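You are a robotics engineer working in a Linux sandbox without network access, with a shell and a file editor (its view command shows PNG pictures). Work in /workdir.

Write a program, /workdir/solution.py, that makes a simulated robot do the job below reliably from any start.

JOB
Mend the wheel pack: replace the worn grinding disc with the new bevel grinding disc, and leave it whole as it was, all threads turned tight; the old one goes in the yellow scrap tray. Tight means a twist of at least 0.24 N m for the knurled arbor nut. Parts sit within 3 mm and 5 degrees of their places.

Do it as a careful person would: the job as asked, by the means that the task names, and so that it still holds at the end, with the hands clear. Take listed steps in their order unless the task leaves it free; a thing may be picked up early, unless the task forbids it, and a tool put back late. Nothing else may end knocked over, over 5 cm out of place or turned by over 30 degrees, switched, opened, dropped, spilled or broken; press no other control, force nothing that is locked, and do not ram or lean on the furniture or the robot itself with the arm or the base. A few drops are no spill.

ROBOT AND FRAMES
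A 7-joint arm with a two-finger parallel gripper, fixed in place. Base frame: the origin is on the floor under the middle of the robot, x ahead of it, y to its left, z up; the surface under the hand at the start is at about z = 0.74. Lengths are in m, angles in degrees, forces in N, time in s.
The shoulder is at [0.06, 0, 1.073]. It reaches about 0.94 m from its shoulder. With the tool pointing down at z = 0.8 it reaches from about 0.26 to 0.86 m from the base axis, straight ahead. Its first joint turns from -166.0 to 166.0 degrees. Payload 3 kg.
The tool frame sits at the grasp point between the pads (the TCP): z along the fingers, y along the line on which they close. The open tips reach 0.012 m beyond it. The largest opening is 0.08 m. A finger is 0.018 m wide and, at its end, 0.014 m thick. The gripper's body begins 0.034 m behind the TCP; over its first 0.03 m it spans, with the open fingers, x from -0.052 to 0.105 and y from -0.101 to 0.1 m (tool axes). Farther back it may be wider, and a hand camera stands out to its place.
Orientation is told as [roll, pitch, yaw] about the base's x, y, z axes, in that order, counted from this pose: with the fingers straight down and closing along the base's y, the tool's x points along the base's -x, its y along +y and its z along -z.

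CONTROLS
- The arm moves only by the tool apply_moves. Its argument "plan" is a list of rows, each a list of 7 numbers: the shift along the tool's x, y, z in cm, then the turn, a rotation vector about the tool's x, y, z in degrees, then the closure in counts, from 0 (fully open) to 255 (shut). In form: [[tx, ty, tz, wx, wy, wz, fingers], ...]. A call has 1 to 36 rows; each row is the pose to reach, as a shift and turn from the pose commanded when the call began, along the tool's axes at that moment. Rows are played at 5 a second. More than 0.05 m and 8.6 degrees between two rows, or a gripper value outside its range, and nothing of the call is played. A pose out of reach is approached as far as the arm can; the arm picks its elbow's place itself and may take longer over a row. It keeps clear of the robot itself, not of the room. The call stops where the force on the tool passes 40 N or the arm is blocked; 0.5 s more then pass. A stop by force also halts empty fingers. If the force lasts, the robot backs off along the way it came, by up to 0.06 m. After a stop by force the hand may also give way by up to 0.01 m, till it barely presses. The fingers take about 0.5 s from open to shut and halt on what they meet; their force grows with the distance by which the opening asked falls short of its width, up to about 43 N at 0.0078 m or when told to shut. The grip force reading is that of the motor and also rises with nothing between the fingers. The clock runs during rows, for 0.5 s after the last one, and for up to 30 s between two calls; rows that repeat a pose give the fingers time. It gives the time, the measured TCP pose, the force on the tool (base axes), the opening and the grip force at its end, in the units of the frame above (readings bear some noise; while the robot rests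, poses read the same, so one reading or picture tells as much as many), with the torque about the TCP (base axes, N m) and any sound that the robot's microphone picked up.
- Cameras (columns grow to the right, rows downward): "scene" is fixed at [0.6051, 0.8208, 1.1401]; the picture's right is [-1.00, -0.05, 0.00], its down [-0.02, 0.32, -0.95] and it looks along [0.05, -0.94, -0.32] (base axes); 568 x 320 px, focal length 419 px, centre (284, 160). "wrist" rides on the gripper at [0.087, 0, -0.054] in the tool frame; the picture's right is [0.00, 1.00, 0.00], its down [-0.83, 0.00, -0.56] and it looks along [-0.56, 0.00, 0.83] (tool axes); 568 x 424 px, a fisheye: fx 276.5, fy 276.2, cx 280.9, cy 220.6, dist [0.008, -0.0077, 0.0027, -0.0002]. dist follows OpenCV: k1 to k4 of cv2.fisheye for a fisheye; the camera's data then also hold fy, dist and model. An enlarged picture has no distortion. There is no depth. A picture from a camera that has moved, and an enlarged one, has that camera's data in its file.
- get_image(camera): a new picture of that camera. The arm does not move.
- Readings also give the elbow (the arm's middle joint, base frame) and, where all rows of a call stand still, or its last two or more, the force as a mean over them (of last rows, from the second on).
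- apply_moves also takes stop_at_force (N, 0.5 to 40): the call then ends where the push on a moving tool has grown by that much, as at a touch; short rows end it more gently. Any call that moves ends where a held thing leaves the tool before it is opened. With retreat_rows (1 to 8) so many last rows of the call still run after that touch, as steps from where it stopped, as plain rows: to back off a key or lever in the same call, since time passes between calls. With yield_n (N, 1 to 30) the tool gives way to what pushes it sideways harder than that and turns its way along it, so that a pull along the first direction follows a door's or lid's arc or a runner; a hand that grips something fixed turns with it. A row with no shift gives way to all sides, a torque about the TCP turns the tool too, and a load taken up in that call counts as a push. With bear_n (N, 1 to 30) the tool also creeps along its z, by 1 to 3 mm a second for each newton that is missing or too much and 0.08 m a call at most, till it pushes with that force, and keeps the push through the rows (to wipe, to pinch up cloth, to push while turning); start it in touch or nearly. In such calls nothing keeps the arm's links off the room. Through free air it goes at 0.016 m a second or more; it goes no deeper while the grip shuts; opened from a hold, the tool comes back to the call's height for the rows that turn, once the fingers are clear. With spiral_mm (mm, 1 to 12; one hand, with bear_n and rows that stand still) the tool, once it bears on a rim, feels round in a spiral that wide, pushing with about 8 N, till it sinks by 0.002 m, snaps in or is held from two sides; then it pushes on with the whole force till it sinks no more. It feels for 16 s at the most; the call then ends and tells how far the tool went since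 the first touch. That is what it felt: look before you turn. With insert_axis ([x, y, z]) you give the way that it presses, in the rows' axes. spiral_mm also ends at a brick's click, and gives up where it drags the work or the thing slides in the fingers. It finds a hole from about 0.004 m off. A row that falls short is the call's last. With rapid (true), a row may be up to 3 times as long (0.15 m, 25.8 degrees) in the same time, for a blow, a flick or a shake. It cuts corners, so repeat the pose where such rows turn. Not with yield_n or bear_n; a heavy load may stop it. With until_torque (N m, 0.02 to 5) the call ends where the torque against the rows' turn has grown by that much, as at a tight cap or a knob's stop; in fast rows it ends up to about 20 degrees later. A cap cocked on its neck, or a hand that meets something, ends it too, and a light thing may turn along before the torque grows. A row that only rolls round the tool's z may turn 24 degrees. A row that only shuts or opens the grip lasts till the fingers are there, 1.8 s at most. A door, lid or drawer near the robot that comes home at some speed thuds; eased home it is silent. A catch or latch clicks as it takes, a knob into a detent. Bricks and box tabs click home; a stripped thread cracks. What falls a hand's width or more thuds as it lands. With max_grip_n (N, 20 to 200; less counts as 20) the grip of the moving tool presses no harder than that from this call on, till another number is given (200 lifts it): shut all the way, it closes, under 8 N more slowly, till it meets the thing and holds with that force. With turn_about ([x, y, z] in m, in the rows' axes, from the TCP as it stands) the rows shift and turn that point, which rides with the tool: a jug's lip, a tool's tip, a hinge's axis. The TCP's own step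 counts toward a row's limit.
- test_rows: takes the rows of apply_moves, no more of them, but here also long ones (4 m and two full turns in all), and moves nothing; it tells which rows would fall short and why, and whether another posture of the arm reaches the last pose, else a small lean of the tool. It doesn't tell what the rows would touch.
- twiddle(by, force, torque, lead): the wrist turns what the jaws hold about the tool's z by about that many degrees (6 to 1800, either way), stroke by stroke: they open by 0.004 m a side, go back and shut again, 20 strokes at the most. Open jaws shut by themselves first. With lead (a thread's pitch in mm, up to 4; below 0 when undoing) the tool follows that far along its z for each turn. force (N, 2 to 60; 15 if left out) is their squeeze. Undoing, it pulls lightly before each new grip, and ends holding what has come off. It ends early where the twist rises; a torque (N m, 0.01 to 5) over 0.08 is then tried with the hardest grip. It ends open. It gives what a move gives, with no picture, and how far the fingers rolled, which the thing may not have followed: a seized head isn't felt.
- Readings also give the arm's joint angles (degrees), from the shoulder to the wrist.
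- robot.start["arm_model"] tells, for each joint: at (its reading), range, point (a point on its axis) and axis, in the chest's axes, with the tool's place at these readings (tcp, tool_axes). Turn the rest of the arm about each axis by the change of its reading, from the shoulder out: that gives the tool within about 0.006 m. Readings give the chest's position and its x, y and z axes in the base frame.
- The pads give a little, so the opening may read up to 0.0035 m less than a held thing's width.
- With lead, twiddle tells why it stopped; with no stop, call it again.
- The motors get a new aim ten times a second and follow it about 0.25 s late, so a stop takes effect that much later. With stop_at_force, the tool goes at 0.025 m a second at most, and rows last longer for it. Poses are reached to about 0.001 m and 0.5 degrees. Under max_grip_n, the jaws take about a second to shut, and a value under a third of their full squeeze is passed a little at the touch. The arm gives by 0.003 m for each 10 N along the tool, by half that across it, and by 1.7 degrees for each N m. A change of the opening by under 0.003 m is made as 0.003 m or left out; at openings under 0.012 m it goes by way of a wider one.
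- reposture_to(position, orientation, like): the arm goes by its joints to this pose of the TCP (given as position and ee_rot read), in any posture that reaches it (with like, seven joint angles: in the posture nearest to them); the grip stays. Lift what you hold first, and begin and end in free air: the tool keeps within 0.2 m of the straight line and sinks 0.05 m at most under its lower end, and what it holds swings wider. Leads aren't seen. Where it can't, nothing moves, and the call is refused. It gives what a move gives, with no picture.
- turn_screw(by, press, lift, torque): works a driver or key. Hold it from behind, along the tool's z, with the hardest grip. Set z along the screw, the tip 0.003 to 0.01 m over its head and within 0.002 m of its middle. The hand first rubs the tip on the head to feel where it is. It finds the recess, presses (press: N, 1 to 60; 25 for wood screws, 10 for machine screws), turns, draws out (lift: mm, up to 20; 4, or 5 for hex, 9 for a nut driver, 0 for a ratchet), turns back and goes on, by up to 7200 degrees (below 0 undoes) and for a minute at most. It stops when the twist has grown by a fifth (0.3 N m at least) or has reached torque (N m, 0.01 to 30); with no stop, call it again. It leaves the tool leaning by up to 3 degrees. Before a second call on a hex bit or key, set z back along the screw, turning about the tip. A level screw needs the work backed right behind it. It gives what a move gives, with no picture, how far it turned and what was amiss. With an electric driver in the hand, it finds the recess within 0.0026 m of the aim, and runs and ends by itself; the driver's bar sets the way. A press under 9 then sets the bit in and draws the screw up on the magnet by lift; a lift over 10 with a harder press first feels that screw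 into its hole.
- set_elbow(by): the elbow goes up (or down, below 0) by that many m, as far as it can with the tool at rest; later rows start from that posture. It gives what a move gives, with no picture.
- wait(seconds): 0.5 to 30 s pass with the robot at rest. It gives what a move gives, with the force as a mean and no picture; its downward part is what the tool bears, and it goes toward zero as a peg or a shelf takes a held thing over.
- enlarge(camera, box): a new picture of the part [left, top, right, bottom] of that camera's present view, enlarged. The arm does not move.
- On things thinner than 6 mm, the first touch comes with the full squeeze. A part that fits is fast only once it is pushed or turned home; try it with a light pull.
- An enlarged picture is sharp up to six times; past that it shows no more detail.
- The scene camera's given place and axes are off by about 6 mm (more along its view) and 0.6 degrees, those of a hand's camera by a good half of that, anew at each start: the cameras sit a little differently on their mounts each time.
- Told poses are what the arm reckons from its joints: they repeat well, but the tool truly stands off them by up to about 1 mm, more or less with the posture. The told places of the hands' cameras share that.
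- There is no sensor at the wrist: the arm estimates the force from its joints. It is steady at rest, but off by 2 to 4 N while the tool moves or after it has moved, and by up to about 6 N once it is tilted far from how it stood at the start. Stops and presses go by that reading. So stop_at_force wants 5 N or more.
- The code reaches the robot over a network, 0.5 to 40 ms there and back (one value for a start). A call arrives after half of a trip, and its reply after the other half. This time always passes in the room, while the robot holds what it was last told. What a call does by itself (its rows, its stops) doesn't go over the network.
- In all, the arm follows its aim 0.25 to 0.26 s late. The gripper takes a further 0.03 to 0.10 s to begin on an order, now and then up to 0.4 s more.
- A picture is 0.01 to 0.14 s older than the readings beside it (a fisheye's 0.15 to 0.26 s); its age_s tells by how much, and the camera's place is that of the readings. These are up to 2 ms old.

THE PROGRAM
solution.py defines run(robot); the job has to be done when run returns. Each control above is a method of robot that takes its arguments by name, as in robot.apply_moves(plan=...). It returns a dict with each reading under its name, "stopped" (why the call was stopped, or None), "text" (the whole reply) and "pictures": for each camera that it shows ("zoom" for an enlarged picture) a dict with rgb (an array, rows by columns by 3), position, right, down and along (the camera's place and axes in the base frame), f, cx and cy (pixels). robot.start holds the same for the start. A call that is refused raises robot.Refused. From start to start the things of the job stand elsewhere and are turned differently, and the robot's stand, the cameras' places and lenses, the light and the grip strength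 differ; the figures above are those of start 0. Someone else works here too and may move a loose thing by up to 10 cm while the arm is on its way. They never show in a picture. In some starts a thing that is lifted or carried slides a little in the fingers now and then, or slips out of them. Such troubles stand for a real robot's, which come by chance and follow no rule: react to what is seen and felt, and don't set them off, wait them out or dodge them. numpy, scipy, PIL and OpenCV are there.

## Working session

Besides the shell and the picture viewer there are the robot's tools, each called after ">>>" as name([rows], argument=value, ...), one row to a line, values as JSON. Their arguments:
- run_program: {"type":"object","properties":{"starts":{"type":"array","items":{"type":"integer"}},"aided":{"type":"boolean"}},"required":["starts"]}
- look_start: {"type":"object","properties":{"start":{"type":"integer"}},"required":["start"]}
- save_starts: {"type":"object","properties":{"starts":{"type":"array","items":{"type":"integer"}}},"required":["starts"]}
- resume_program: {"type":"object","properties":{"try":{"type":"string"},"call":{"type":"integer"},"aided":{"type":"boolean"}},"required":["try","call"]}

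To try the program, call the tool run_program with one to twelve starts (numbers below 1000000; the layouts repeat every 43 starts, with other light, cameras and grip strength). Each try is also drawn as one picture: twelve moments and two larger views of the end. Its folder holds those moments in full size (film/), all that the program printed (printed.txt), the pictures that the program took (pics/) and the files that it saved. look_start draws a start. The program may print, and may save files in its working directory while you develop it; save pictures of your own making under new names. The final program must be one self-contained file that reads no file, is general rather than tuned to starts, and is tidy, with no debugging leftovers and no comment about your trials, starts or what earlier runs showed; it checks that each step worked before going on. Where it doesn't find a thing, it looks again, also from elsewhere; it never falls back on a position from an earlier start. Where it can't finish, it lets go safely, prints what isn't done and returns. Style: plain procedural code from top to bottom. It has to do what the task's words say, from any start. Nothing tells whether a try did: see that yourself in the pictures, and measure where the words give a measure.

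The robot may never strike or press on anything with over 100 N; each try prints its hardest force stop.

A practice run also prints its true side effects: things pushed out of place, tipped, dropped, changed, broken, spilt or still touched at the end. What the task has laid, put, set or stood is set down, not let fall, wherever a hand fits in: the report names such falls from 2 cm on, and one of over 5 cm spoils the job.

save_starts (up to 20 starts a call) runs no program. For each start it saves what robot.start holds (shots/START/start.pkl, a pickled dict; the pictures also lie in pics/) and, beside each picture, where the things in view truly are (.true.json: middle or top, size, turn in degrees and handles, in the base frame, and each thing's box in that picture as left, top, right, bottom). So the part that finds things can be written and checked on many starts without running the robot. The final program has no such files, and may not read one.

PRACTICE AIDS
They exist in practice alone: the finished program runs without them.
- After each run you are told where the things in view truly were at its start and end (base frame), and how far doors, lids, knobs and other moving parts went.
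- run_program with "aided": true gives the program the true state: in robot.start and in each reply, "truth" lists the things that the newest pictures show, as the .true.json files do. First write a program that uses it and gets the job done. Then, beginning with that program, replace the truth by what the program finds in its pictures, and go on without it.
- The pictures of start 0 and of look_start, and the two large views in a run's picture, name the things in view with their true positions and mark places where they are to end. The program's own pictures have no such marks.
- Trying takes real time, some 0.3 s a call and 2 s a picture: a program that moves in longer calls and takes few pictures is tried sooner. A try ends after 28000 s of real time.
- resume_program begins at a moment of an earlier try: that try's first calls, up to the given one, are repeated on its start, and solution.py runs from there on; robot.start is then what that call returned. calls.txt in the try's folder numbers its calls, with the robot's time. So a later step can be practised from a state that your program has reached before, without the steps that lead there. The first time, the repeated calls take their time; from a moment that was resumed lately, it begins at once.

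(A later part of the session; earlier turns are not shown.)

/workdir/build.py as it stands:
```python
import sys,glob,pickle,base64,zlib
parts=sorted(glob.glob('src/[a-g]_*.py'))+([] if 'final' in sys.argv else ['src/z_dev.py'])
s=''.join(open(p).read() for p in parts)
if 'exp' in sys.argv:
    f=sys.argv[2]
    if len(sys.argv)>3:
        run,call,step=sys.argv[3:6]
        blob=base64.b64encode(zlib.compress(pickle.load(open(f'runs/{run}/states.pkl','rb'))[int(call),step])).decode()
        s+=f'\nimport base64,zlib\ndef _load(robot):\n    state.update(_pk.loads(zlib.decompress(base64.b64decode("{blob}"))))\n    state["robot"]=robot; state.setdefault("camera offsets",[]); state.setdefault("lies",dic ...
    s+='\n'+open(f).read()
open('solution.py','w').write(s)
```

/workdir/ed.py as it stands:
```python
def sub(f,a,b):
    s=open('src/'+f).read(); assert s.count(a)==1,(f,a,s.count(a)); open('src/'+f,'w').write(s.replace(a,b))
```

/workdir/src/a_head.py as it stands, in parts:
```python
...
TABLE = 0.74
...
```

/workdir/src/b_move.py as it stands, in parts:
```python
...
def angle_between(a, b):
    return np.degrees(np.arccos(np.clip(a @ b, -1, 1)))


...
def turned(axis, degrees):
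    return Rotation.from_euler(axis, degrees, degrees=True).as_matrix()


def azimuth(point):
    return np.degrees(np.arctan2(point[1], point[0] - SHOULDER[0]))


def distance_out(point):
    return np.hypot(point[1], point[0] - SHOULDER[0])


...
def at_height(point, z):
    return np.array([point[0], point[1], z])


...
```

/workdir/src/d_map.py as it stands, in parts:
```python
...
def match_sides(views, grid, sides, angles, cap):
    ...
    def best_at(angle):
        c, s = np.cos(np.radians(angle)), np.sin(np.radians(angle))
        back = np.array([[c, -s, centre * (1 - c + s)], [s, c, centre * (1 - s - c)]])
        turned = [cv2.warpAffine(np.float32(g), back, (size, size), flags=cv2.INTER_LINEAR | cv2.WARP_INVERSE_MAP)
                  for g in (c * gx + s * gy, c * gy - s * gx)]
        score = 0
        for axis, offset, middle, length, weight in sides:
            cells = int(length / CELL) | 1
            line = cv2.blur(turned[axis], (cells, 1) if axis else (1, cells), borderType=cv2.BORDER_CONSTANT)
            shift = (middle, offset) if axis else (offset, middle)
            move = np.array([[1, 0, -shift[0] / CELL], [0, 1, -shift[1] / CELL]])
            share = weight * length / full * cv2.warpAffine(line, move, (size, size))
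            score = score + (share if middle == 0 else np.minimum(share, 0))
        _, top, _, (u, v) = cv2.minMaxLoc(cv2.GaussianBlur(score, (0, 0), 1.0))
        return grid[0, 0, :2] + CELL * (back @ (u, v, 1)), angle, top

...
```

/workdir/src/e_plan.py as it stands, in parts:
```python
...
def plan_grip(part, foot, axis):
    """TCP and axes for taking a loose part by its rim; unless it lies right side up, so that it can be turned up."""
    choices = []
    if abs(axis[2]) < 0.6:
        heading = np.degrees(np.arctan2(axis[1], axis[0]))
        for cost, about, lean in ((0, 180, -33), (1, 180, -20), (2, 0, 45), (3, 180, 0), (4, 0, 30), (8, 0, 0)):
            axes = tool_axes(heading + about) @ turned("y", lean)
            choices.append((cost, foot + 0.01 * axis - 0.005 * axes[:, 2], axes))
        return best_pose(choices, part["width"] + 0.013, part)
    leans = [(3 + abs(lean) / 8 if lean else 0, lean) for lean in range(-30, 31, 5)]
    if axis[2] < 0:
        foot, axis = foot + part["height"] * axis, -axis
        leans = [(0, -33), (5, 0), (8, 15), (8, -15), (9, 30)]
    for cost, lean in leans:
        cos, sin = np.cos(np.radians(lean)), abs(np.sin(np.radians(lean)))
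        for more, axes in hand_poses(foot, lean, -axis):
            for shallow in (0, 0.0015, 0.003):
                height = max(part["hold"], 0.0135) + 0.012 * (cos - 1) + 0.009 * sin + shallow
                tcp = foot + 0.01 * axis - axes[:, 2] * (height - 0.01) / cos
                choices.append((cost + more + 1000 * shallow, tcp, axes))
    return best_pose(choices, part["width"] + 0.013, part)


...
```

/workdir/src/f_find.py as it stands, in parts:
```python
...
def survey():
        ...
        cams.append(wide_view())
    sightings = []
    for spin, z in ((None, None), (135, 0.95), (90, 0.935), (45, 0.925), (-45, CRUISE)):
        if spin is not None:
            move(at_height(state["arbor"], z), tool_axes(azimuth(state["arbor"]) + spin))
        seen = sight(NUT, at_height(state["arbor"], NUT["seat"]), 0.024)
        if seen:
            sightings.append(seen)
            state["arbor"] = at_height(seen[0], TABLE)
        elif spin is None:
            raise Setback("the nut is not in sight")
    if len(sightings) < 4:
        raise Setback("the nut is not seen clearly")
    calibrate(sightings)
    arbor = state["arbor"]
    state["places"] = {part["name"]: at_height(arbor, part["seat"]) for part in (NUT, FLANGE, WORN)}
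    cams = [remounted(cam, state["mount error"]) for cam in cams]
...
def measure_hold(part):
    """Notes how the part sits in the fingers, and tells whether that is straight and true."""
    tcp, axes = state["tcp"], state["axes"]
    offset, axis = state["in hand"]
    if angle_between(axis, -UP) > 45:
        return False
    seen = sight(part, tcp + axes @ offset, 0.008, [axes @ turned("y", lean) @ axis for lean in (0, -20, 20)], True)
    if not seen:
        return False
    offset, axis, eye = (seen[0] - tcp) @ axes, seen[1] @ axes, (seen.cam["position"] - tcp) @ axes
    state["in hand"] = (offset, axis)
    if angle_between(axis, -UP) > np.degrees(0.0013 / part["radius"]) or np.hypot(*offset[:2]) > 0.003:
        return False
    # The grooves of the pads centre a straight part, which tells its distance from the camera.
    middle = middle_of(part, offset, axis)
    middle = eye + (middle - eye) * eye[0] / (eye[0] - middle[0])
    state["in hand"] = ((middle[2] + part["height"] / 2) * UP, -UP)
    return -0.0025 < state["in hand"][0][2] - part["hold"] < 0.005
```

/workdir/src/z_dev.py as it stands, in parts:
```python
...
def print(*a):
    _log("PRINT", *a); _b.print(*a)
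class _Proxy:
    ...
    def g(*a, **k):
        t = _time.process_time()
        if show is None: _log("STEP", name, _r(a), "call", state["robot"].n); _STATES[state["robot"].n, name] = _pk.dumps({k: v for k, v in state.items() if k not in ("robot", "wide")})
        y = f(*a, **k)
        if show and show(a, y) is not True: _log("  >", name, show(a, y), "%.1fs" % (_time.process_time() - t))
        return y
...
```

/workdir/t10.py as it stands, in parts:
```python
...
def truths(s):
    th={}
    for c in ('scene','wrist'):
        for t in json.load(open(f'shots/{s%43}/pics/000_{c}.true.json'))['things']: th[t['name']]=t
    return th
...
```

```bash
cd /workdir && cat src/g_job.py src/z_dev.py
```

```text
# ---------------------------------------------------------------- handling the parts

def close_on(part, foot, axis):
    """Grips a part that lies at the given pose."""
    set_opening(0)
    if abs(state["opening"] - part["width"]) > 0.0016:
        raise Setback(f"the fingers did not close on the {part['name']}")
    state["held"] = part
    state["in hand"] = ((foot - state["tcp"]) @ state["axes"] * (1, 0, 1), axis @ state["axes"])


def release(part):
    """Opens the fingers a little and leaves the part where it is."""
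    state["held"] = None
    foot, axis = (state["axes"] @ vector for vector in state["in hand"])
    state["places"][part["name"]] = state["tcp"] + foot
    state["lies"][part["name"]] = unit(at_height(axis, 0)) if abs(axis[2]) < 0.5 else np.sign(axis[2]) * UP
    set_opening(part["width"] + 0.009)


def reach_down(tcp, axes):
    """Lowers the open fingers round a part."""
    move_exactly(tcp - 0.025 * axes[:, 2], axes)
    if move(tcp, axes, 0.004, force=7) and np.linalg.norm(state["tcp"] - tcp) > 0.003:
        raise Setback("the fingers met something on their way down")


def turn_nut(degrees, force, torque):
    """Turns the nut stroke by stroke, following its thread. Gives why that ended early, or None."""
    way = 1 if degrees > 0 else -1
    if state["opening"] > NUT["width"] + 0.004:
        # A stroke takes half a turn; from here it stays clear of the last joint's ends.
        move(at_height(state["arbor"], state["tcp"][2]), tool_axes(azimuth(state["arbor"]) + MID_SPIN + 90 * way))
    state["grip"] = counts(NUT["width"] + 0.016)
    stopped = note(state["robot"].twiddle(by=round(degrees), force=force, lead=way * PITCH, torque=torque))["stopped"]
    if not stopped and np.linalg.norm((state["tcp"] - state["arbor"])[:2]) > 0.0025:
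        raise Setback("the nut turns off centre")
    return stopped


def unscrew(seated):
    """Turns the nut that lies between the fingers off its thread, and holds it.

    A seated nut is broken loose first; one that may only rest on the thread's start is first turned in a little.
    """
    for turn in [(-360, 30, 1.0) if seated else (180, 20, 0.3)] + 5 * [(-720, 30, 0.3)]:
        stopped = turn_nut(*turn)
        if stopped and "come off" in stopped:
            return
        if stopped:
            raise Setback(f"the nut does not turn ({stopped})")
    raise Setback("the nut has not come off")


def lift_off(part):
    """Lifts the held part clear of the stud."""
    if move(at_height(state["tcp"], max(STUD_TOP + 0.022, state["tcp"][2])), state["axes"], 0.004, force=12):
        state["held"] = None
        raise Setback(f"the {part['name']} sticks on the arbor")
    state["places"][part["name"]] = at_height(state["arbor"], TABLE)
    move(at_height(state["tcp"], CRUISE), state["axes"])


def take_off(part):
    """Takes the topmost part off the arbor."""
    spin = MID_SPIN - 90 if part is NUT else 0
    set_opening(part["width"] + 0.014)
    foot = over_pack(spin)
    seated = abs(foot[2] - part["seat"]) < 0.003
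    axes = tool_axes(azimuth(state["arbor"]) + spin)
    reach_down(at_height(state["arbor"], (part["seat"] if seated else foot[2]) + part["hold"]), axes)
    if part is NUT:
        unscrew(seated)
    close_on(part, state["tcp"] - part["hold"] * UP, UP)
    lift_off(part)


def hover_over(part, foot, axis):
    """Takes the hand close over a loose part. Gives the TCP and axes of the grip, and the part's foot and axis."""
    for _ in range(3):
        tcp, axes = plan_grip(part, foot, axis)
        travel(tcp - 0.06 * axes[:, 2], axes)
        seen = sight(part, foot, 0.01, [axis, -axis])
        if not seen:
            break
        before, middle = middle_of(part, foot, axis), middle_of(part, *seen[:2])
        if abs(seen[1][2]) == 1 and middle[2] < TABLE + 0.003 + part["height"] / 2:
            middle = along_sight(seen.cam, middle, TABLE + part["height"] / 2)
        if np.linalg.norm(middle - before) < 0.006 and angle_between(axis, seen[1]) < 10:
            return tcp + middle - before, axes, foot + middle - before, axis
        foot, axis = seen[:2]
    raise Setback(f"the {part['name']} is no longer where it was")


def pick_up(part):
    """Picks a loose part up."""
    set_opening(part["width"] + 0.013)
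    foot, axis = find_loose(part)
    if on_arbor(foot) and axis[2] > 0.99 and foot[2] < STUD_TOP - 0.002:
        state["places"][part["name"]] = foot
        take_off(part)
        return
    map_board([state["wide"]], foot, 0.35)
    map_cap([state["wide"]], foot)
    tcp, axes, foot, axis = hover_over(part, foot, axis)
    tcp[2] = max(tcp[2], TABLE + 0.0005 + lowest_of_hand(axes, part["width"] + 0.013))
    reach_down(tcp, axes)
    close_on(part, foot, axis)
    if on_arbor(foot):
        lift_off(part)
    else:
        move(tcp - 0.05 * axes[:, 2], axes, 0.015)


def fetch(part):
    if state["held"] is part:
        return
    if on_arbor(state["places"][part["name"]]):
        take_off(part)
    else:
        pick_up(part)


def set_down(part, spots):
    """Sets the held part down on the best of the spots and draws the hand back."""
    measure_hold(part)
    tcp, axes = plan_release(part, spots)
    travel(tcp + 0.04 * UP, axes)
    move_exactly(tcp + 0.025 * UP, axes)
    move(tcp - 0.004 * UP, axes, 0.002, force=6)
    if state["tcp"][2] > tcp[2] + 0.012:
        raise Setback(f"the {part['name']} met something on its way down")
    release(part)
    move(state["tcp"] - 0.06 * axes[:, 2], axes, 0.02)


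def find_room():
    """Looks for bare pieces of the table."""
    for z, aside in ((CRUISE, 0), (1.02, 0), (1.02, -15), (1.02, 15)):
        look_from(state["arbor"], 0.18, z, aside=aside)
        spots = bare_spots(wide_view())
        if spots:
            return spots
    raise Setback("no bare piece of table is in sight")


def lay_aside(part):
    """Lays a part on a bare piece of the table, and takes it anew until it lies right side up."""
    for _ in range(4):
        fetch(part)
        set_down(part, find_room())
        if state["lies"][part["name"]][2] > 0.9:
            seen = sight(part, at_height(state["places"][part["name"]], TABLE), 0.012, [UP, -UP]) or find_loose(part)
            state["places"][part["name"]], state["lies"][part["name"]] = seen[:2]
            if seen[1][2] > 0.9:
                return
    raise Setback(f"the {part['name']} does not lie right side up")


def lies_in_tray(part, foot, axis):
    middle, turn = state["tray"]
    return np.all(np.abs((middle_of(part, foot, axis) - middle) @ turn) < (0.06, 0.05, 0.032))


def scrap(part):
    """Lays a part in the scrap tray."""
    fetch(part)
    if angle_between(state["in hand"][1], -UP) > 45:
        lay_aside(part)
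        fetch(part)
    find_tray()
    middle, turn = state["tray"]
    set_down(part, [(40 * np.hypot(x, y), middle + turn @ (x, y, 0))
                    for x in np.linspace(-0.033, 0.033, 7) for y in np.linspace(-0.023, 0.023, 5)])
    seen = sight(part, at_height(state["places"][part["name"]], TRAY_FLOOR), 0.012, [UP, -UP]) or find_loose(part)
    if not lies_in_tray(part, *seen[:2]):
        raise Setback(f"the {part['name']} does not lie in the tray")


def lower_onto_pack(part, spin, rest):
    """Brings a part over the stud and lowers it until its foot stands at the height of its rest."""
    fetch(part)
    straight = measure_hold(part)
    if straight:
        over_pack(spin)
        straight = measure_hold(part)
    if not straight:
        lay_aside(part)
        raise Setback(f"the {part['name']} sat askew in the fingers")
    offset = state["in hand"][0]
    axes = tool_axes(azimuth(state["arbor"]) + spin)
    move_exactly(at_height(state["arbor"], STUD_TOP + 0.006) - axes @ offset, axes)
    move(at_height(state["arbor"], rest - 0.003) - axes @ offset, axes, 0.003, force=8)
    for _ in range(4):
        if state["tcp"][2] - offset[2] < rest + 0.003:
            return
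        note(state["robot"].apply_moves(plan=[[0, 0, 0, 0, 0, 0, SHUT]] * 5, bear_n=8, spiral_mm=2))
        check_hold()
    raise Setback(f"the {part['name']} did not go down on the arbor")


def mount(part):
    """Slides a part on to the arbor and checks that it is seated."""
    lower_onto_pack(part, 0, part["seat"])
    release(part)
    if abs(over_pack()[2] - part["seat"]) > 0.0025:
        raise Setback(f"the {part['name']} is not seated")


def screw_on():
    """Starts the nut on the stud, turns it down on to the flange and checks that it is there."""
    lower_onto_pack(NUT, MID_SPIN + 135, THREAD_START)
    note(state["robot"].apply_moves(plan=[[0, 0, 0, 0, 0, 7.5 * row, SHUT] for row in range(1, 9)], bear_n=6))
    offset = state["in hand"][0]
    if state["tcp"][2] - offset[2] < THREAD_START - 0.007:
        state["in hand"] = (offset - NUT["height"] * UP, UP)
        raise Setback("the nut slides past its thread, so it is upside down")
    state["held"] = None
    state["places"][NUT["name"]] = at_height(state["arbor"], NUT["seat"])
    lowest = NUT["seat"] + offset[2] - 0.0015
    for _ in range(10):
        turns = np.clip((state["tcp"][2] - lowest) / PITCH * 1000, 0.5, 2)
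        if turn_nut(360 * turns, 20, 0.3) or state["tcp"][2] < lowest:
            break
    set_opening(NUT["width"] + 0.014)
    if abs(over_pack(MID_SPIN)[2] - NUT["seat"]) > 0.0025:
        raise Setback("the nut has not gone down on to the flange")


def roll(degrees):
    """Turns the tool on the spot, and gives the twist that it feels then."""
    note(state["robot"].apply_moves(plan=[[0, 0, 0, 0, 0, degrees, state["grip"]]]))
    return state["twist"]


def tighten():
    """Turns the nut on in small steps until the twist is well past what counts as tight."""
    set_opening(NUT["width"] + 0.014)
    over_pack(110)
    reach_down(at_height(state["arbor"], NUT["seat"] + NUT["hold"]), tool_axes(azimuth(state["arbor"]) + 110))
    idle = np.median([roll(2) for _ in range(5)])
    close_on(NUT, at_height(state["arbor"], NUT["seat"]), UP)
    state["held"] = None
    twists = [0.0]
    for _ in range(80):
        twists.append(roll(2) - idle)
        # Once it is tight, a twist that has stopped growing means that the whole arbor turns along.
        stalled = np.sum(np.array(twists) > 1.3 * TIGHT) > 7
        if min(twists[-2:]) > 1.7 * TIGHT or stalled and twists[-1] > 1.5 * TIGHT:
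            break
    # The reading is steady while the arm rests, so its drop on letting go is the true twist.
    loaded = state["twist"]
    set_opening(NUT["width"] + 0.014)
    twist = loaded - state["twist"]
    move(at_height(state["tcp"], CRUISE), state["axes"], 0.02)
    if twist < 1.25 * TIGHT:
        raise Setback("the nut is not tight yet")
    print(f"The nut is tight: {twist:.2f} N m.")


def check_result():
    """Looks at the pack and the tray once more, and leaves the hand high above the table."""
    if abs(over_pack()[2] - NUT["seat"]) > 0.0025:
        raise Setback("the pack does not have its old height")
    find_tray()
    if not lies_in_tray(WORN, *find_loose(WORN)):
        scrap(WORN)
    look_from(state["arbor"], 0.2, 1.08)


# ---------------------------------------------------------------- the job

def back_off():
    """Takes the hand up into free air; it keeps hold of a part that it carries."""
    if not state["held"] and state["opening"] < 0.07:
        set_opening(state["opening"] + 0.009 if state["grip"] == SHUT else state["opening"])
    if state["tcp"][2] < CRUISE:
        move(at_height(state["tcp"], CRUISE), state["axes"], 0.01)


def see_through(step, *parts):
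    """Does a step, anew after each setback. Tells whether it has worked."""
    for attempt in range(8):
        try:
            if attempt:
                back_off()
            step(*parts)
            return True
        except (Setback, state["robot"].Refused) as setback:
            print(f"Setback: {setback}.")
    return False


def run(robot):
    state.clear()
    state.update({"robot": robot, "held": None, "grip": 0, "aim": np.zeros(3), "things": {}, "lies": {},
                  "camera offsets": []})
    note(robot.start)
    steps = [("find the things of the job", survey),
             ("take the nut off", lay_aside, NUT),
             ("take the flange off", lay_aside, FLANGE),
             ("put the worn disc in the scrap tray", scrap, WORN),
             ("fit the new disc", mount, NEW),
             ("put the flange back", mount, FLANGE),
             ("screw the nut on", screw_on),
             ("tighten the nut", tighten),
             ("check the result", check_result)]
    for number, (_, step, *parts) in enumerate(steps):
        if not see_through(step, *parts):
            if state["held"]:
                see_through(lay_aside, state["held"])
            see_through(back_off)
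            print("Not done: " + "; ".join(text for text, *_ in steps[number:]) + ".")
            return
    print("The wheel pack is mended.")


# ================================================================ development logging (not part of the program)
import time as _time, traceback as _tb, pickle as _pk, builtins as _b
_LOG = []
def _r(x, n=4):
    if isinstance(x, dict): return x.get("name", "cam")
    if isinstance(x, np.ndarray): return np.round(x, n).tolist() if x.size < 10 else "arr"
    if isinstance(x, (tuple, list)): return [_r(y, n) for y in x[:4]]
    if isinstance(x, (float, np.floating)): return round(float(x), n)
    return x
def _log(*a): _LOG.append(" ".join(str(x) for x in a))
def print(*a):
    _log("PRINT", *a); _b.print(*a)
class _Proxy:
    def __init__(s, r): s.r = r; s.n = 0; s.Refused = r.Refused; s.start = r.start; s.t = 0
    def __getattr__(s, name):
        f = getattr(s.r, name)
        def call(**k):
            s.n += 1
            y = f(**k); s.t = y.get("time_s", s.t)
            if name == "apply_moves":
                _log("   ", s.n, "t%.0f" % y["time_s"], "mv%d" % len(k["plan"]), "g%d" % k["plan"][-1][6], k.get("stop_at_force", ""), y["position"], y["ee_rot"], "F", y["ft_force"], "Tz", y["ft_torque"][2], "o", y["opening"], "j", np.round(y["joint angles"]).astype(int).tolist(), "e%.2f" % ((np.array(y["elbow"]) - SHOULDER) @ unit(np.cross(UP, np.array(y["position"]) - SHOULDER))), (y["stopped"] or "")[:150], "SOUND " + str(y.get("sound")) if y.get("sound") else "")
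            elif name in ("twiddle", "set_elbow", "reposture_to"):
                _log("   ", s.n, "t%.0f" % y["time_s"], name, k, y["position"], y["ee_rot"], "F", y["ft_force"], "o", y["opening"], "j", np.round(y["joint angles"]).astype(int).tolist(), "e%.2f" % ((np.array(y["elbow"]) - SHOULDER) @ unit(np.cross(UP, np.array(y["position"]) - SHOULDER))), y.get("fingers rolled"), y["stopped"])
            elif name == "test_rows": _log("   ", s.n, name, y["text"][:200].replace("\n", " "))
            elif name != "wait": _log("   ", s.n, name, k.get("camera"), k.get("box", ""))
            return y
        return call
def _wrap(name, show):
    f = globals()[name]
    def g(*a, **k):
        t = _time.process_time()
        if show is None: _log("STEP", name, _r(a), "call", state["robot"].n); _STATES[state["robot"].n, name] = _pk.dumps({k: v for k, v in state.items() if k not in ("robot", "wide")})
        y = f(*a, **k)
        if show and show(a, y) is not True: _log("  >", name, show(a, y), "%.1fs" % (_time.process_time() - t))
        return y
    globals()[name] = g
_STATES = {}
_see = see_through
def see_through(step, *parts):
    import builtins
    globals()["range"] = lambda *a: builtins.range(*((4,) if a == (8,) else a))
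    return _see(step, *parts)
def _pose(a, y):
    return _r(y[0]), "spin %.0f lean %.0f" % (yaw_of(y[1], azimuth(y[0]) + 45) - azimuth(y[0]), angle_between(y[1][:, 2], -UP))
_wrap("locate", lambda a, y: (a[1]["name"], _r(y[0]), "tilt %.1f share %.2f" % (angle_between(y[1], UP), y[2]), "tint", bool(has_tint(a[0], a[1], y[0], y[1]))))
_wrap("sight", lambda a, y: (_r((y[0] - state["tcp"]) @ state["axes"] * 1000, 1), _r(np.degrees(y[1] @ state["axes"])[:2], 1)) if y and len(a) > 4 and a[4] else (_r(y[1], 2) if y and y[1][2] < .99 else True if y else "none"))
_wrap("measure_hold", lambda a, y: (_r(state["in hand"][0] * 1000, 1), _r(np.degrees(state["in hand"][1][:2]), 1), y))
_wrap("over_pack", lambda a, y: (_r(y), _r(state["arbor"])))
_wrap("calibrate", lambda a, y: (_r(state["mount error"], 1), _r(state["arbor"])))
_wrap("match_sides", lambda a, y: (a[2][0][3], _r(y)))
_wrap("arbor_in", lambda a, y: _r(y))
_wrap("likely_spots", lambda a, y: _r(y, 3))
_wrap("map_leaflet", lambda a, y: {k: _r(v[0].mean(0), 3) for k, v in state["things"].items()})
_wrap("plan_grip", _pose); _wrap("plan_release", _pose)
for _n in "survey lay_aside scrap mount screw_on tighten check_result take_off pick_up back_off".split(): _wrap(_n, None)
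_run = run
def run(robot):
    p = _Proxy(robot)
    try: _run(p)
    except Exception: print(_tb.format_exc()[-260:])
    _b.print("sim time", p.t, "calls", p.n)
    open("log.txt", "w").write("\n".join(_LOG)); _pk.dump(_STATES, open("states.pkl", "wb"))
```

```bash
cd /workdir && cat t10.py | head -60; cat x6.py; ls shots | head -60; ls shots/0 shots/0/pics; python - <<'E'
import json,glob
f=glob.glob('/workdir/shots/0/pics/*scene*.true.json')[0]
print(open(f).read()[:3000])
E
```

```text
import sys,glob,json,pickle,time,numpy as np,cv2
exec(''.join(open(p).read() for p in sorted(glob.glob('src/[a-g]_*.py'))))
np.set_printoptions(precision=4,suppress=True,linewidth=200)
def rd(f,opening=.08,err=np.zeros(6),tone=None,load=None):
    c=json.load(open(f[:-4]+'.json')); c={k:(np.array(v) if isinstance(v,list) else v) for k,v in c.items()}
    c['rgb']=cv2.imread(f)[:,:,::-1].copy()
    if 'scene' not in f:
        M=np.array([[0,1,0],[-.8264,0,-.563],[-.563,0,.8264]]).T
        R=np.stack([c['right'],c['down'],c['along']],1)@M.T
        c['tool']=(c['position']-R@[.0875,-.0008,-.0531],R,opening); c['load']=load; c=remounted(c,err)
    return prepare(c,tone)
def truths(s):
    th={}
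    for c in ('scene','wrist'):
        for t in json.load(open(f'shots/{s%43}/pics/000_{c}.true.json'))['things']: th[t['name']]=t
    return th
def overlay(c,shape,foot,axis,size=None):
    im=c['rgb'][:,:,::-1].astype(np.float32); im=np.uint8(255*(im/255)**.6); im=np.ascontiguousarray(im); im[c['clear']==0]//=2
    o,n,k=ring_points(c,shape,foot,axis)
    for u,v in project(c,foot+o): cv2.circle(im,(int(u*8),int(v*8)),10,(0,0,255),-1,cv2.LINE_AA,3)
    return im
def misses(c,shape,foot,axis,win=1.0):
    o,n,k=ring_points(c,shape,foot,axis); uv=project(c,foot+o); px=c['f']*.001/np.linalg.norm(foot-c['position']); sh=np.linspace(-1,1,41)*win*px
    st=edge_steps(c,shape,uv,n,k,sh,max(1.2,.2*px)); b=st.argmax(1); ok=st.max(1)>.04
    return ' '.join('%d:%+.2f(%d/%d)'%(j,np.median(sh[b][(k==j)&ok]/px) if ((k==j)&ok).any() else 0,((k==j)&ok&(abs(sh[b]/px)<.3)).sum(),(k==j).sum()) for j in np.unique(k))
def tile(ims,cols,H,out='v/a.png'):
    ims=[cv2.resize(i,(H,H),interpolation=cv2.INTER_AREA) for i in ims]
    while len(ims)%cols: ims.append(ims[0]*0)
    cv2.imwrite(out,np.vstack([np.hstack(ims[i:i+cols]) for i in range(0,len(ims),cols)]))
def fake_turn(part):
    lay_aside(part)
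    set_opening(part["width"]+.013)
    foot,axis=find_loose(part); foot=at_height(foot,TABLE); foot,axis=foot+part["height"]*axis,-axis
    tcp,axes=plan_grip(part,foot,axis); travel(tcp-.06*axes[:,2],axes); reach_down(tcp,axes); close_on(part,foot,axis); move(tcp-.05*axes[:,2],axes,.015)
    set_down(part,find_room()); _log("PUT faked",_r(state["lies"][part["name"]]))
def _run(robot):
    _load(robot)
    fake_turn(NEW); see_through(lay_aside,NEW)
    fake_turn(FLANGE); see_through(lay_aside,FLANGE)
    fake_turn(WORN); see_through(scrap,WORN)
0
1
10
11
12
13
14
15
16
17
18
19
2
20
21
22
23
24
25
26
27
28
29
3
30
31
32
33
34
35
36
37
38
39
4
40
41
42
43
44
45
5
6
7
8
9
shots/0:
pics
start.pkl

shots/0/pics:
000_scene.json
000_scene.png
000_scene.true.json
000_wrist.json
000_wrist.png
000_wrist.true.json
{"time_s": 0.0, "things": [{"name": "grinding arbor", "centre": [0.619, 0.014, 0.822], "size": [0.124, 0.124, 0.164], "yaw": -79.0, "tilt": 0, "foot_top_z": [0.74, 0.904], "box": [271, 132, 331, 221]}, {"name": "blue spacer", "centre": [0.619, 0.014, 0.792], "size": [0.032, 0.032, 0.012], "yaw": -79.0, "tilt": 0, "foot_top_z": [0.786, 0.798], "box": [294, 187, 309, 191]}, {"name": "flat grinding disc", "centre": [0.619, 0.014, 0.804], "size": [0.056, 0.056, 0.012], "yaw": -79.0, "tilt": 0, "foot_top_z": [0.798, 0.81], "box": [288, 173, 315, 188]}, {"name": "red spacer", "centre": [0.619, 0.014, 0.817], "size": [0.032, 0.032, 0.014], "yaw": -79.0, "tilt": 0, "foot_top_z": [0.81, 0.824], "box": [294, 172, 310, 180]}, {"name": "conical grinding disc", "centre": [0.619, 0.014, 0.834], "size": [0.056, 0.056, 0.02], "yaw": -79.0, "tilt": 0, "foot_top_z": [0.824, 0.844], "box": [288, 157, 316, 174]}, {"name": "purple spacer", "centre": [0.619, 0.014, 0.853], "size": [0.032, 0.032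, 0.018], "yaw": -79.0, "tilt": 0, "foot_top_z": [0.844, 0.862], "box": [294, 156, 310, 164]}, {"name": "bevel grinding disc", "centre": [0.755, -0.247, 0.759], "size": [0.054, 0.054, 0.014], "yaw": 98.0, "tilt": 8, "foot_top_z": [0.746, 0.771], "box": [243, 150, 263, 163]}, {"name": "clamp flange", "centre": [0.619, 0.014, 0.882], "size": [0.037, 0.037, 0.012], "yaw": -79.0, "tilt": 0, "foot_top_z": [0.876, 0.888], "box": [293, 140, 312, 149]}, {"name": "knurled arbor nut", "centre": [0.619, 0.014, 0.896], "size": [0.034, 0.034, 0.017], "yaw": -79.0, "tilt": 0, "foot_top_z": [0.888, 0.905], "box": [294, 130, 312, 143]}, {"name": "worn grinding disc", "centre": [0.619, 0.014, 0.869], "size": [0.054, 0.054, 0.014], "yaw": -79.0, "tilt": 0, "foot_top_z": [0.862, 0.876], "box": [289, 144, 316, 157]}, {"name": "yellow scrap tray", "top": [0.613, 0.195, 0.744], "size": [0.134, 0.114], "yaw": -117.0}]}
```

```bash
cd /workdir && cat > t24.py <<'E'
exec(open('t10.py').read())
r=[]
for s in range(43):
    t=truths(s); g=lambda n: np.array(t[n].get('centre') or t[n].get('top'))[:2] if n in t else np.full(2,np.nan)
    A=g('grinding arbor'); r.append((s,np.linalg.norm(g('bevel grinding disc')-A),np.linalg.norm(g('yellow scrap tray')-A),distance_out(A),azimuth(A)))
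r=np.array(r); print(np.nanmax(r,0),np.nanmin(r,0)); print(r[np.argsort(-r[:,1])[:5]]); print(r[np.argsort(-r[:,2])[:5]])
E
python t24.py
```

```text
[42.      0.3458  0.3174  0.7966 66.9211] [0.     0.1236 0.1728 0.4845 1.4347]
[[36.      0.3458  0.2241  0.7966 53.2164]
 [41.      0.3228  0.2676  0.7754 46.8813]
 [31.      0.3148  0.2145  0.6662 44.0269]
 [24.      0.3107  0.2501  0.7621 57.5403]
 [ 0.      0.2943  0.1811  0.5592  1.4347]]
[[35.      0.1455  0.3174  0.711  48.0787]
 [14.      0.2934  0.3014  0.4981  9.0085]
 [16.      0.1342  0.2945  0.6321 56.8127]
 [10.      0.1949  0.2841  0.5492 42.6386]
 [33.      0.2284  0.2688  0.7361 51.6198]]
```

```bash
cd /workdir && python - <<'E'
from ed import sub
sub('e_plan.py','leans = [(0, -33), (5, 0), (8, 15), (8, -15), (9, 30)]','leans = [(0, -33), (12, 0), (14, 15), (14, -15), (15, 30)]')
sub('f_find.py','state["arbor"] = at_height(seen[0], TABLE)','state["arbor"] = at_height(seen.foot, TABLE)')
sub('f_find.py','(seen[0] - tcp) @ axes, seen[1] @ axes,','(seen.foot - tcp) @ axes, seen.axis @ axes,')
sub('g_job.py','if abs(seen[1][2]) == 1 and','if abs(seen.axis[2]) == 1 and')
sub('g_job.py','angle_between(axis, seen[1]) < 10','angle_between(axis, seen.axis) < 10')
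sub('d_map.py','turned = [cv2.warpAffine(','square = [cv2.warpAffine(')
sub('d_map.py','cv2.blur(turned[axis],','cv2.blur(square[axis],')
E
python build.py exp x6.py 016_start0 108 mount && python -c "import solution" && echo ok
```

```text
ok
```

>>> resume_program(try="016_start0", call=108)

```text
start 0: the program ran to its end; ended at 1171 s after 793 calls; force stops 0; side effects: none; picture: runs/036_start0/film.png
truly, at the start (base frame, m): grinding arbor middle [0.619, 0.014, 0.822], turned -79.0 degrees; blue spacer middle [0.619, 0.014, 0.792], turned -79.0 degrees; flat grinding disc middle [0.619, 0.014, 0.804], turned -79.0 degrees; red spacer middle [0.619, 0.014, 0.817], turned -79.0 degrees; conical grinding disc middle [0.619, 0.014, 0.834], turned -79.0 degrees; purple spacer middle [0.619, 0.014, 0.853], turned -79.0 degrees; bevel grinding disc middle [0.755, -0.247, 0.759], turned 98.0 degrees; clamp flange middle [0.619, 0.014, 0.882], turned -79.0 degrees; knurled arbor nut middle [0.619, 0.014, 0.896], turned -79.0 degrees; worn grinding disc middle [0.619, 0.014, 0.869], turned -79.0 degrees; yellow scrap tray top [0.613, 0.195, 0.744], turned -117.0 degrees
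truly, at the end (base frame, m): grinding arbor middle [0.619, 0.014, 0.822], turned -79.0 degrees; blue spacer middle [0.619, 0.014, 0.792], turned -79.0 degrees; flat grinding disc middle [0.619, 0.014, 0.804], turned -79.0 degrees; red spacer middle [0.619, 0.014, 0.817], turned -79.0 degrees; conical grinding disc middle [0.619, 0.014, 0.834], turned -79.0 degrees; purple spacer middle [0.619, 0.014, 0.853], turned -79.0 degrees; bevel grinding disc middle [0.448, 0.113, 0.747], turned 133.0 degrees; clamp flange middle [0.422, -0.083, 0.746], turned 49.0 degrees; knurled arbor nut middle [0.448, 0.014, 0.748], turned -37.0 degrees; worn grinding disc middle [0.496, -0.149, 0.767], turned 76.0 degrees; yellow scrap tray top [0.613, 0.195, 0.744], turned -117.0 degrees; scrap tray middle [0.613, 0.195, 0.754], turned -117.0 degrees; blue sealing cap middle [0.847, -0.025, 0.758], turned -100.0 degrees; peg board middle [0.737, -0.248, 0.752], turned -115.0 degrees
Setback: the worn disc is not in sight.
Setback: the worn disc is not in sight.
Setback: the worn disc is not in sight.
Setback: the worn disc is not in sight.
sim time 1171.2 calls 901
```

```bash
cd /workdir && grep -n -E "STEP|PUT|PRINT|plan_|sight|likely|measure_hold" runs/036_start0/log.txt | cut -c1-200 | head -150
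```

```text
2:STEP lay_aside ['new disc'] call 111
3:STEP pick_up ['new disc'] call 111
8:  > likely_spots [[0.756, -0.248, 0.754]] 0.1s
11:  > sight [-0.1, 0.11, 0.99] 0.1s
14:  > plan_grip ([0.7537, -0.2459, 0.7655], 'spin -0 lean 8') 0.1s
19:  > sight [-0.1, 0.1, 0.99] 0.1s
30:  > sight ([-0.4, 0.2, 13.3], [-0.2, -0.0]) 0.1s
31:  > measure_hold ([0.0, 0.0, 12.9], [-0.0, -0.0], np.True_) 0.1s
33:  > plan_release ([0.4486, 0.114, 0.7539], 'spin 0 lean 0') 0.1s
46:  > likely_spots [[0.447, 0.112, 0.754], [0.595, 0.196, 0.754]] 0.1s
50:  > plan_grip ([0.4486, 0.1141, 0.7535], 'spin 0 lean 0') 0.2s
59:  > measure_hold ([0.7, -0.0, -0.5], [0.0, 0.0], False) 0.0s
61:  > plan_release ([0.4493, 0.1141, 0.7545], 'spin -0 lean 0') 0.1s
69:PUT faked [-0.0, -0.0, -1.0]
70:STEP lay_aside ['new disc'] call 168
71:STEP pick_up ['new disc'] call 168
75:  > likely_spots [[0.449, 0.112, 0.754], [0.595, 0.194, 0.754]] 0.1s
80:  > plan_grip ([0.4491, 0.1138, 0.7541], 'spin 0 lean 0') 0.0s
93:  > sight ([0.7, 0.0, 12.1], [0.6, 0.4]) 0.1s
94:  > measure_hold ([0.0, 0.0, 12.5], [-0.0, -0.0], np.True_) 0.1s
96:  > plan_release ([0.4486, 0.114, 0.7535], 'spin 0 lean 0') 0.1s
105:STEP lay_aside ['clamp flange'] call 197
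106:STEP pick_up ['clamp flange'] call 197
111:  > likely_spots [[0.415, -0.093, 0.754], [0.445, 0.009, 0.754], [0.689, 0.061, 0.754], [0.619, 0.029, 0.754]] 0.1s
116:  > plan_grip ([0.4194, -0.0862, 0.7532], 'spin -0 lean 0') 0.1s
131:  > sight ([0.1, 0.3, 12.8], [-0.2, -0.1]) 0.1s
132:  > measure_hold ([0.0, 0.0, 12.9], [-0.0, -0.0], np.True_) 0.1s
134:  > plan_release ([0.4786, -0.086, 0.7539], 'spin -2 lean 0') 0.1s
147:  > likely_spots [[0.475, -0.091, 0.754], [0.447, 0.009, 0.754], [0.621, 0.017, 0.754], [0.737, 0.091, 0.754]] 0.1s
151:  > plan_grip ([0.4818, -0.0878, 0.7565], 'spin 150 lean 33') 0.1s
163:  > measure_hold ([-1.2, 0.0, 6.1], [31.1, -0.3], False) 0.0s
165:  > plan_release ([0.423, -0.0878, 0.7646], 'spin -8 lean 60') 0.1s
172:PUT faked [-0.9313, 0.3643, 0.0]
173:STEP lay_aside ['clamp flange'] call 256
174:STEP pick_up ['clamp flange'] call 256
179:  > likely_spots [[0.412, -0.078, 0.754], [0.446, 0.008, 0.754], [0.688, 0.06, 0.754], [0.622, 0.03, 0.754]] 0.1s
182:  > sight none 1.2s
185:  > sight none 1.2s
188:  > sight none 1.2s
191:  > sight none 1.2s
194:  > sight none 1.3s
197:  > sight none 1.2s
200:  > likely_spots [[0.446, 0.01, 0.754], [0.414, -0.09, 0.754], [0.614, 0.016, 0.754], [0.612, 0.196, 0.754]] 0.1s
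203:  > sight none 1.2s
206:  > sight none 1.1s
209:  > sight none 1.2s
212:  > sight none 1.2s
215:  > sight none 1.2s
218:  > sight none 1.2s
221:  > likely_spots [[0.418, -0.082, 0.754], [0.448, 0.01, 0.754], [0.834, -0.026, 0.754], [0.446, 0.114, 0.754]] 0.1s
224:  > sight none 1.0s
227:  > sight none 1.2s
230:  > sight none 1.3s
233:  > sight none 1.2s
236:  > sight none 1.2s
239:  > sight none 1.1s
242:  > likely_spots [[0.418, -0.084, 0.754], [0.45, 0.016, 0.754], [0.834, -0.022, 0.754], [0.612, 0.022, 0.754]] 0.1s
245:  > sight none 1.2s
248:  > sight none 1.2s
251:  > sight none 1.2s
254:  > sight none 1.2s
257:  > sight [-0.5, -0.86, -0.03] 1.2s
260:  > sight none 1.2s
265:  > sight none 1.3s
270:  > likely_spots [[0.414, -0.08, 0.754], [0.46, 0.012, 0.754], [0.45, 0.114, 0.754], [0.848, -0.026, 0.754]] 0.1s
273:  > sight [-0.93, 0.38, -0.01] 1.2s
279:  > sight [-0.93, 0.37, 0.0] 1.2s
282:  > plan_grip ([0.4095, -0.0755, 0.7641], 'spin -9 lean 0') 0.0s
287:  > sight [-0.93, 0.37, -0.0] 0.2s
297:  > measure_hold ([-9.8, 0.0, 4.4], [57.3, 0.2], False) 0.0s
299:  > plan_release ([0.4266, -0.0852, 0.7621], 'spin -10 lean 55') 0.1s
309:STEP lay_aside ['worn disc'] call 361
310:STEP pick_up ['worn disc'] call 361
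316:  > likely_spots [[0.612, 0.193, 0.754], [0.622, 0.005, 0.754], [0.704, -0.097, 0.754], [0.844, -0.023, 0.754]] 0.1s
321:  > plan_grip ([0.6115, 0.1935, 0.7589], 'spin -10 lean 0') 0.1s
336:  > sight ([-0.7, 0.1, 13.0], [0.3, -0.1]) 0.1s
337:  > measure_hold ([0.0, 0.0, 12.5], [-0.0, -0.0], np.True_) 0.1s
339:  > plan_release ([0.5186, -0.116, 0.7535], 'spin 0 lean 0') 0.1s
352:  > likely_spots [[0.517, -0.117, 0.754], [0.449, 0.009, 0.754], [0.427, -0.087, 0.754], [0.615, 0.013, 0.754]] 0.1s
356:  > plan_grip ([0.5219, -0.1185, 0.7565], 'spin 150 lean 33') 0.1s
370:  > measure_hold ([-2.6, -0.0, 4.5], [31.4, 0.2], False) 0.0s
372:  > plan_release ([0.5111, -0.1367, 0.7725], 'spin 3 lean 60') 0.1s
379:PUT faked [-0.9694, 0.2453, 0.0]
380:STEP scrap ['worn disc'] call 423
381:STEP pick_up ['worn disc'] call 423
386:  > likely_spots [[0.498, -0.154, 0.754], [0.448, 0.008, 0.754], [0.426, -0.088, 0.754], [0.616, 0.014, 0.754]] 0.1s
389:  > sight none 0.9s
392:  > sight none 0.9s
395:  > sight [-0.11, -0.11, 0.99] 0.6s
398:  > sight none 0.8s
401:  > sight none 0.7s
404:  > sight none 0.7s
407:  > likely_spots [[0.498, -0.154, 0.754], [0.446, 0.01, 0.754], [0.616, 0.012, 0.754], [0.718, 0.05, 0.754]] 0.1s
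410:  > sight none 0.7s
413:  > sight none 0.7s
416:  > sight none 0.7s
419:  > sight none 0.7s
422:  > sight none 0.7s
425:  > sight none 0.8s
428:  > likely_spots [[0.498, -0.152, 0.754], [0.448, 0.01, 0.754], [0.424, -0.088, 0.754], [0.622, 0.02, 0.754]] 0.1s
431:  > sight none 0.7s
434:  > sight none 0.8s
439:  > sight none 0.7s
442:  > sight none 0.7s
445:  > sight [0.1, -0.99, 0.09] 0.8s
450:  > sight none 0.9s
454:  > likely_spots [[0.498, -0.15, 0.754], [0.448, 0.014, 0.754], [0.424, -0.076, 0.754], [0.7, -0.034, 0.754]] 0.1s
457:  > sight [-0.97, 0.23, 0.01] 1.0s
462:  > sight none 1.1s
466:  > likely_spots [[0.458, 0.012, 0.754], [0.486, -0.154, 0.754], [0.44, -0.082, 0.754], [0.552, 0.012, 0.754]] 0.1s
469:  > sight none 0.8s
472:  > sight [-0.97, 0.23, -0.01] 0.3s
478:  > sight none 1.1s
481:  > likely_spots [[0.452, 0.008, 0.754], [0.432, -0.088, 0.754], [0.498, -0.136, 0.754], [0.62, 0.014, 0.754]] 0.1s
484:  > sight none 1.0s
487:  > sight none 1.0s
490:  > sight none 0.9s
493:  > sight none 0.8s
496:  > sight none 0.9s
499:  > sight none 0.8s
503:  > likely_spots [[0.5, -0.15, 0.754], [0.452, 0.014, 0.754], [0.43, -0.078, 0.754], [0.618, -0.018, 0.754]] 0.1s
506:  > sight [-0.97, 0.25, -0.0] 0.9s
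509:  > sight none 1.0s
512:  > sight none 1.0s
515:  > sight none 0.8s
518:  > sight none 0.9s
521:  > sight none 0.9s
526:  > sight none 1.0s
527:PRINT Setback: the worn disc is not in sight.
528:STEP back_off [] call 536
530:STEP scrap ['worn disc'] call 537
531:STEP pick_up ['worn disc'] call 537
535:  > likely_spots [[0.498, -0.154, 0.754], [0.448, 0.008, 0.754], [0.424, -0.088, 0.754], [0.616, 0.014, 0.754]] 0.1s
538:  > sight none 0.9s
541:  > sight none 1.0s
546:  > sight none 1.0s
549:  > sight none 1.0s
552:  > sight none 1.0s
555:  > likely_spots [[0.5, -0.152, 0.754], [0.446, 0.01, 0.754], [0.616, 0.012, 0.754], [0.72, 0.052, 0.754]] 0.1s
558:  > sight none 0.9s
561:  > sight none 0.8s
564:  > sight none 0.9s
567:  > sight none 0.9s
570:  > sight none 0.7s
573:  > sight none 0.9s
576:  > likely_spots [[0.498, -0.154, 0.754], [0.448, 0.01, 0.754], [0.424, -0.088, 0.754], [0.622, 0.02, 0.754]] 0.1s
579:  > sight none 0.8s
582:  > sight none 0.9s
585:  > sight [0.11, -0.1, 0.99] 0.6s
588:  > sight none 1.0s
```

View /workdir/runs/036_start0/film.png

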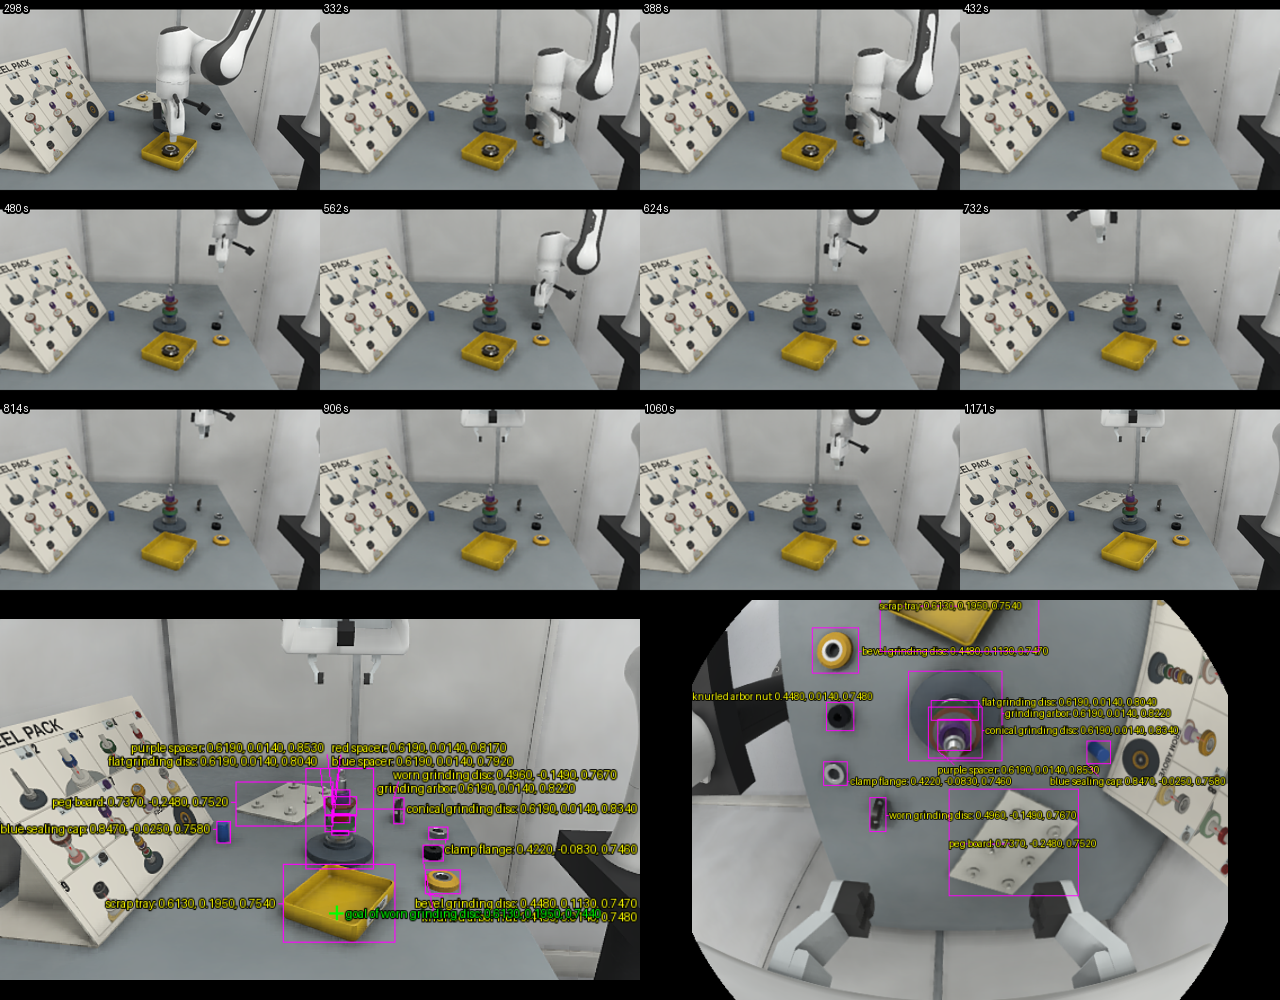

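```bash
cd /workdir && sed -n 380,392p runs/036_start0/log.txt | cut -c1-220; sed -n 452,462p runs/036_start0/log.txt | cut -c1-220; cat t14.py; ls runs/036_start0/pics | wc -l; ls runs/036_start0/pics | sed -n 1,10p; cat t22.py | head -40
```

```text
STEP scrap ['worn disc'] call 423
STEP pick_up ['worn disc'] call 423
    424 t663 mv1 g45  [0.5609, -0.1491, 0.8005] [0.1, 59.8, -14.4] F [-0.4, 1.8, -0.5] Tz -0.01 o 0.0656 j [-26, 60, 14, 72, -10, 110, 5] e-0.03  
    425 t664 mv5 g45  [0.5606, -0.1496, 0.9453] [0.0, 59.7, -14.4] F [-2.8, 0.4, -1.2] Tz -0.19 o 0.0656 j [-26, 46, 15, 74, -8, 121, 4] e-0.03  
    426 t667 mv13 g45  [0.5086, -0.1359, 0.9447] [0.0, 0.1, -17.0] F [-0.1, 0.0, -1.5] Tz -0.13 o 0.0656 j [-35, -2, 18, 142, 1, 40, -1] e0.00  
    428 get_image wrist 
  > likely_spots [[0.498, -0.154, 0.754], [0.448, 0.008, 0.754], [0.426, -0.088, 0.754], [0.616, 0.014, 0.754]] 0.1s
    430 enlarge wrist [196, 86, 312, 202]
  > locate ('worn disc', [0.5014, -0.1497, 0.7671], 'tilt 90.5 share 0.35', 'tint', True) 0.8s
  > sight none 0.9s
    432 enlarge wrist [358, 0, 468, 110]
  > locate ('worn disc', [0.4606, -0.0135, 0.762], 'tilt 92.0 share 0.42', 'tint', True) 0.9s
  > sight none 0.9s
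    477 t713 set_elbow {'by': 0.3} [0.4871, 0.1666, 1.0605] [0.0, 0.2, 21.4] F [0.3, 1.1, -1.5] o 0.0656 j [11, -15, 10, 136, 3, 58, -2] e0.01 None None
    479 get_image wrist 
  > likely_spots [[0.498, -0.15, 0.754], [0.448, 0.014, 0.754], [0.424, -0.076, 0.754], [0.7, -0.034, 0.754]] 0.1s
    481 enlarge wrist [37, 35, 109, 107]
  > locate ('worn disc', [0.4892, -0.1466, 0.7686], 'tilt 90.4 share 0.76', 'tint', True) 1.0s
  > sight [-0.97, 0.23, 0.01] 1.0s
    482 t720 mv9 g45  [0.5036, -0.1495, 0.946] [-0.1, -0.2, -18.5] F [-0.8, 0.6, -1.8] Tz -0.09 o 0.0656 j [-10, -3, -9, 142, -1, 40, 0] e-0.00  
    484 get_image wrist 
    486 enlarge wrist [217, 87, 333, 203]
  > locate ('worn disc', [0.4904, -0.1446, 0.7681], 'tilt 87.8 share 0.39', 'tint', True) 1.0s
  > sight none 1.1s
exec(open('t10.py').read())
import re
def items(run):
    """(name, picture, foot, opening, held, err) for each logged locate"""
    L=open(f'runs/{run}/log.txt').read().split('\n'); zs=sorted(glob.glob(f'runs/{run}/pics/*zoom.png')); k=len(zs)-sum(' enlarge ' in l for l in L)-1; o=.08; err=np.zeros(6); out=[]; g=0
    for l in L:
        if ' enlarge ' in l: k+=1
        m=re.search(r' o ([\d.]+) ',l)
        if m: o=float(m[1])
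        if '> calibrate' in l: err=np.array(eval(l[l.index('('):l.rindex(')')+1])[0])
        if '> locate' in l:
            v=eval(l[l.index('('):l.rindex(')')+1]); out.append(dict(name=v[0],f=zs[k],foot=np.array(v[1]),o=o,err=err,share=float(v[2].split()[-1]),tilt=float(v[2].split()[1])))
    for it in out:
        c=json.load(open(it['f'][:-4]+'.json')); it['held']=np.linalg.norm(it['foot']-c['position'])<.118 and it['o']<.054 and it['foot'][2]>.76 and it['err'].any()
    return out
if __name__=='__main__':
    ims=[]
    for run in ('014_start0','014_start30'):
        I=[i for i in items(run) if i['err'].any()]
        for name in ('arbor nut','clamp flange'):
            J=[i for i in I if i['name']==name]
            for sel in ([i for i in J if i['foot'][2]<.76][:2],[i for i in J if i['held']][1:2],[i for i in J if not i['held'] and i['foot'][2]>.8][:1]):
                for i in sel:
                    c=rd(i['f'],i['o'],i['err']); u,v=project(c,i['foot']+.008*UP); r=c['f']*.024/np.linalg.norm(i['foot']-c['position'])
                    im=cv2.warpAffine(c['rgb'][:,:,::-1],np.array([[200/r,0,200-u*200/r],[0,200/r,200-v*200/r]]),(400,400),flags=cv2.INTER_CUBIC)
                    ims.append(np.uint8(255*(im/255.)**(.55 if 'nut' in name else 1)))
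    tile(ims[:12],4,380)
554
127_zoom.json
127_zoom.png
130_wrist.json
130_wrist.png
135_wrist.json
135_wrist.png
137_zoom.json
137_zoom.png
142_zoom.json
142_zoom.png
exec(open('t14.py').read().split("if __name__")[0])
import inspect
R={}
def chamfer(cam,foot,axis):
    facing = unit(cam["position"] - foot) @ axis
    foot = fit_rings(cam, dict(NUT, rings=NUT["rings"][:2]), foot, axis, False, (1, 0.6, 0.6))[0]
    face = foot + NUT["height"] * axis * (facing > 0)
    radii = np.arange(0.0095, 0.004, -0.00005)
    grey = np.vstack([sample(cam["grey"], circle_in(cam, face, axis, radius)) for radius in radii])
    off_face = np.abs(grey - grey[:10].mean(0)) > 0.06
    return np.median(radii[np.argmax(off_face, 0)] * off_face.any(0))
for run in sorted(glob.glob('runs/017_*'))+['runs/016_start0','runs/014_start30']:
    run=run[5:]
    for i in items(run):
        if not(i['err'].any() and i['name']=='arbor nut' and (i['held'] or i['foot'][2]<.76) and i['tilt']<5 and i['share']>.7): continue
        inv=run=='017_start1' and int(i['f'][-12:-9])>80
        c=rd(i['f'],i['o'],i['err']); f,a,sh=locate(c,NUT,i['foot']+.0085*UP,[UP,-UP],.004,True)
        if not i['held']: a=np.sign(a[2])*UP; f=fit_rings(c,NUT,f,a,False,(.8,.6,.6))[0]
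        fl=('h' if i['held'] else '')+'-' if a[2]<0 else '+'
        R.setdefault(inv,[]).append('%s%.0f:%.2f%s'%(fl,sh*100,1000*chamfer(c,f,a),'' if (nut_reversed(c,f,a)!=(a[2]<0))==inv else '!!!'))
for k in R: print(k,' '.join(R[k]))
```

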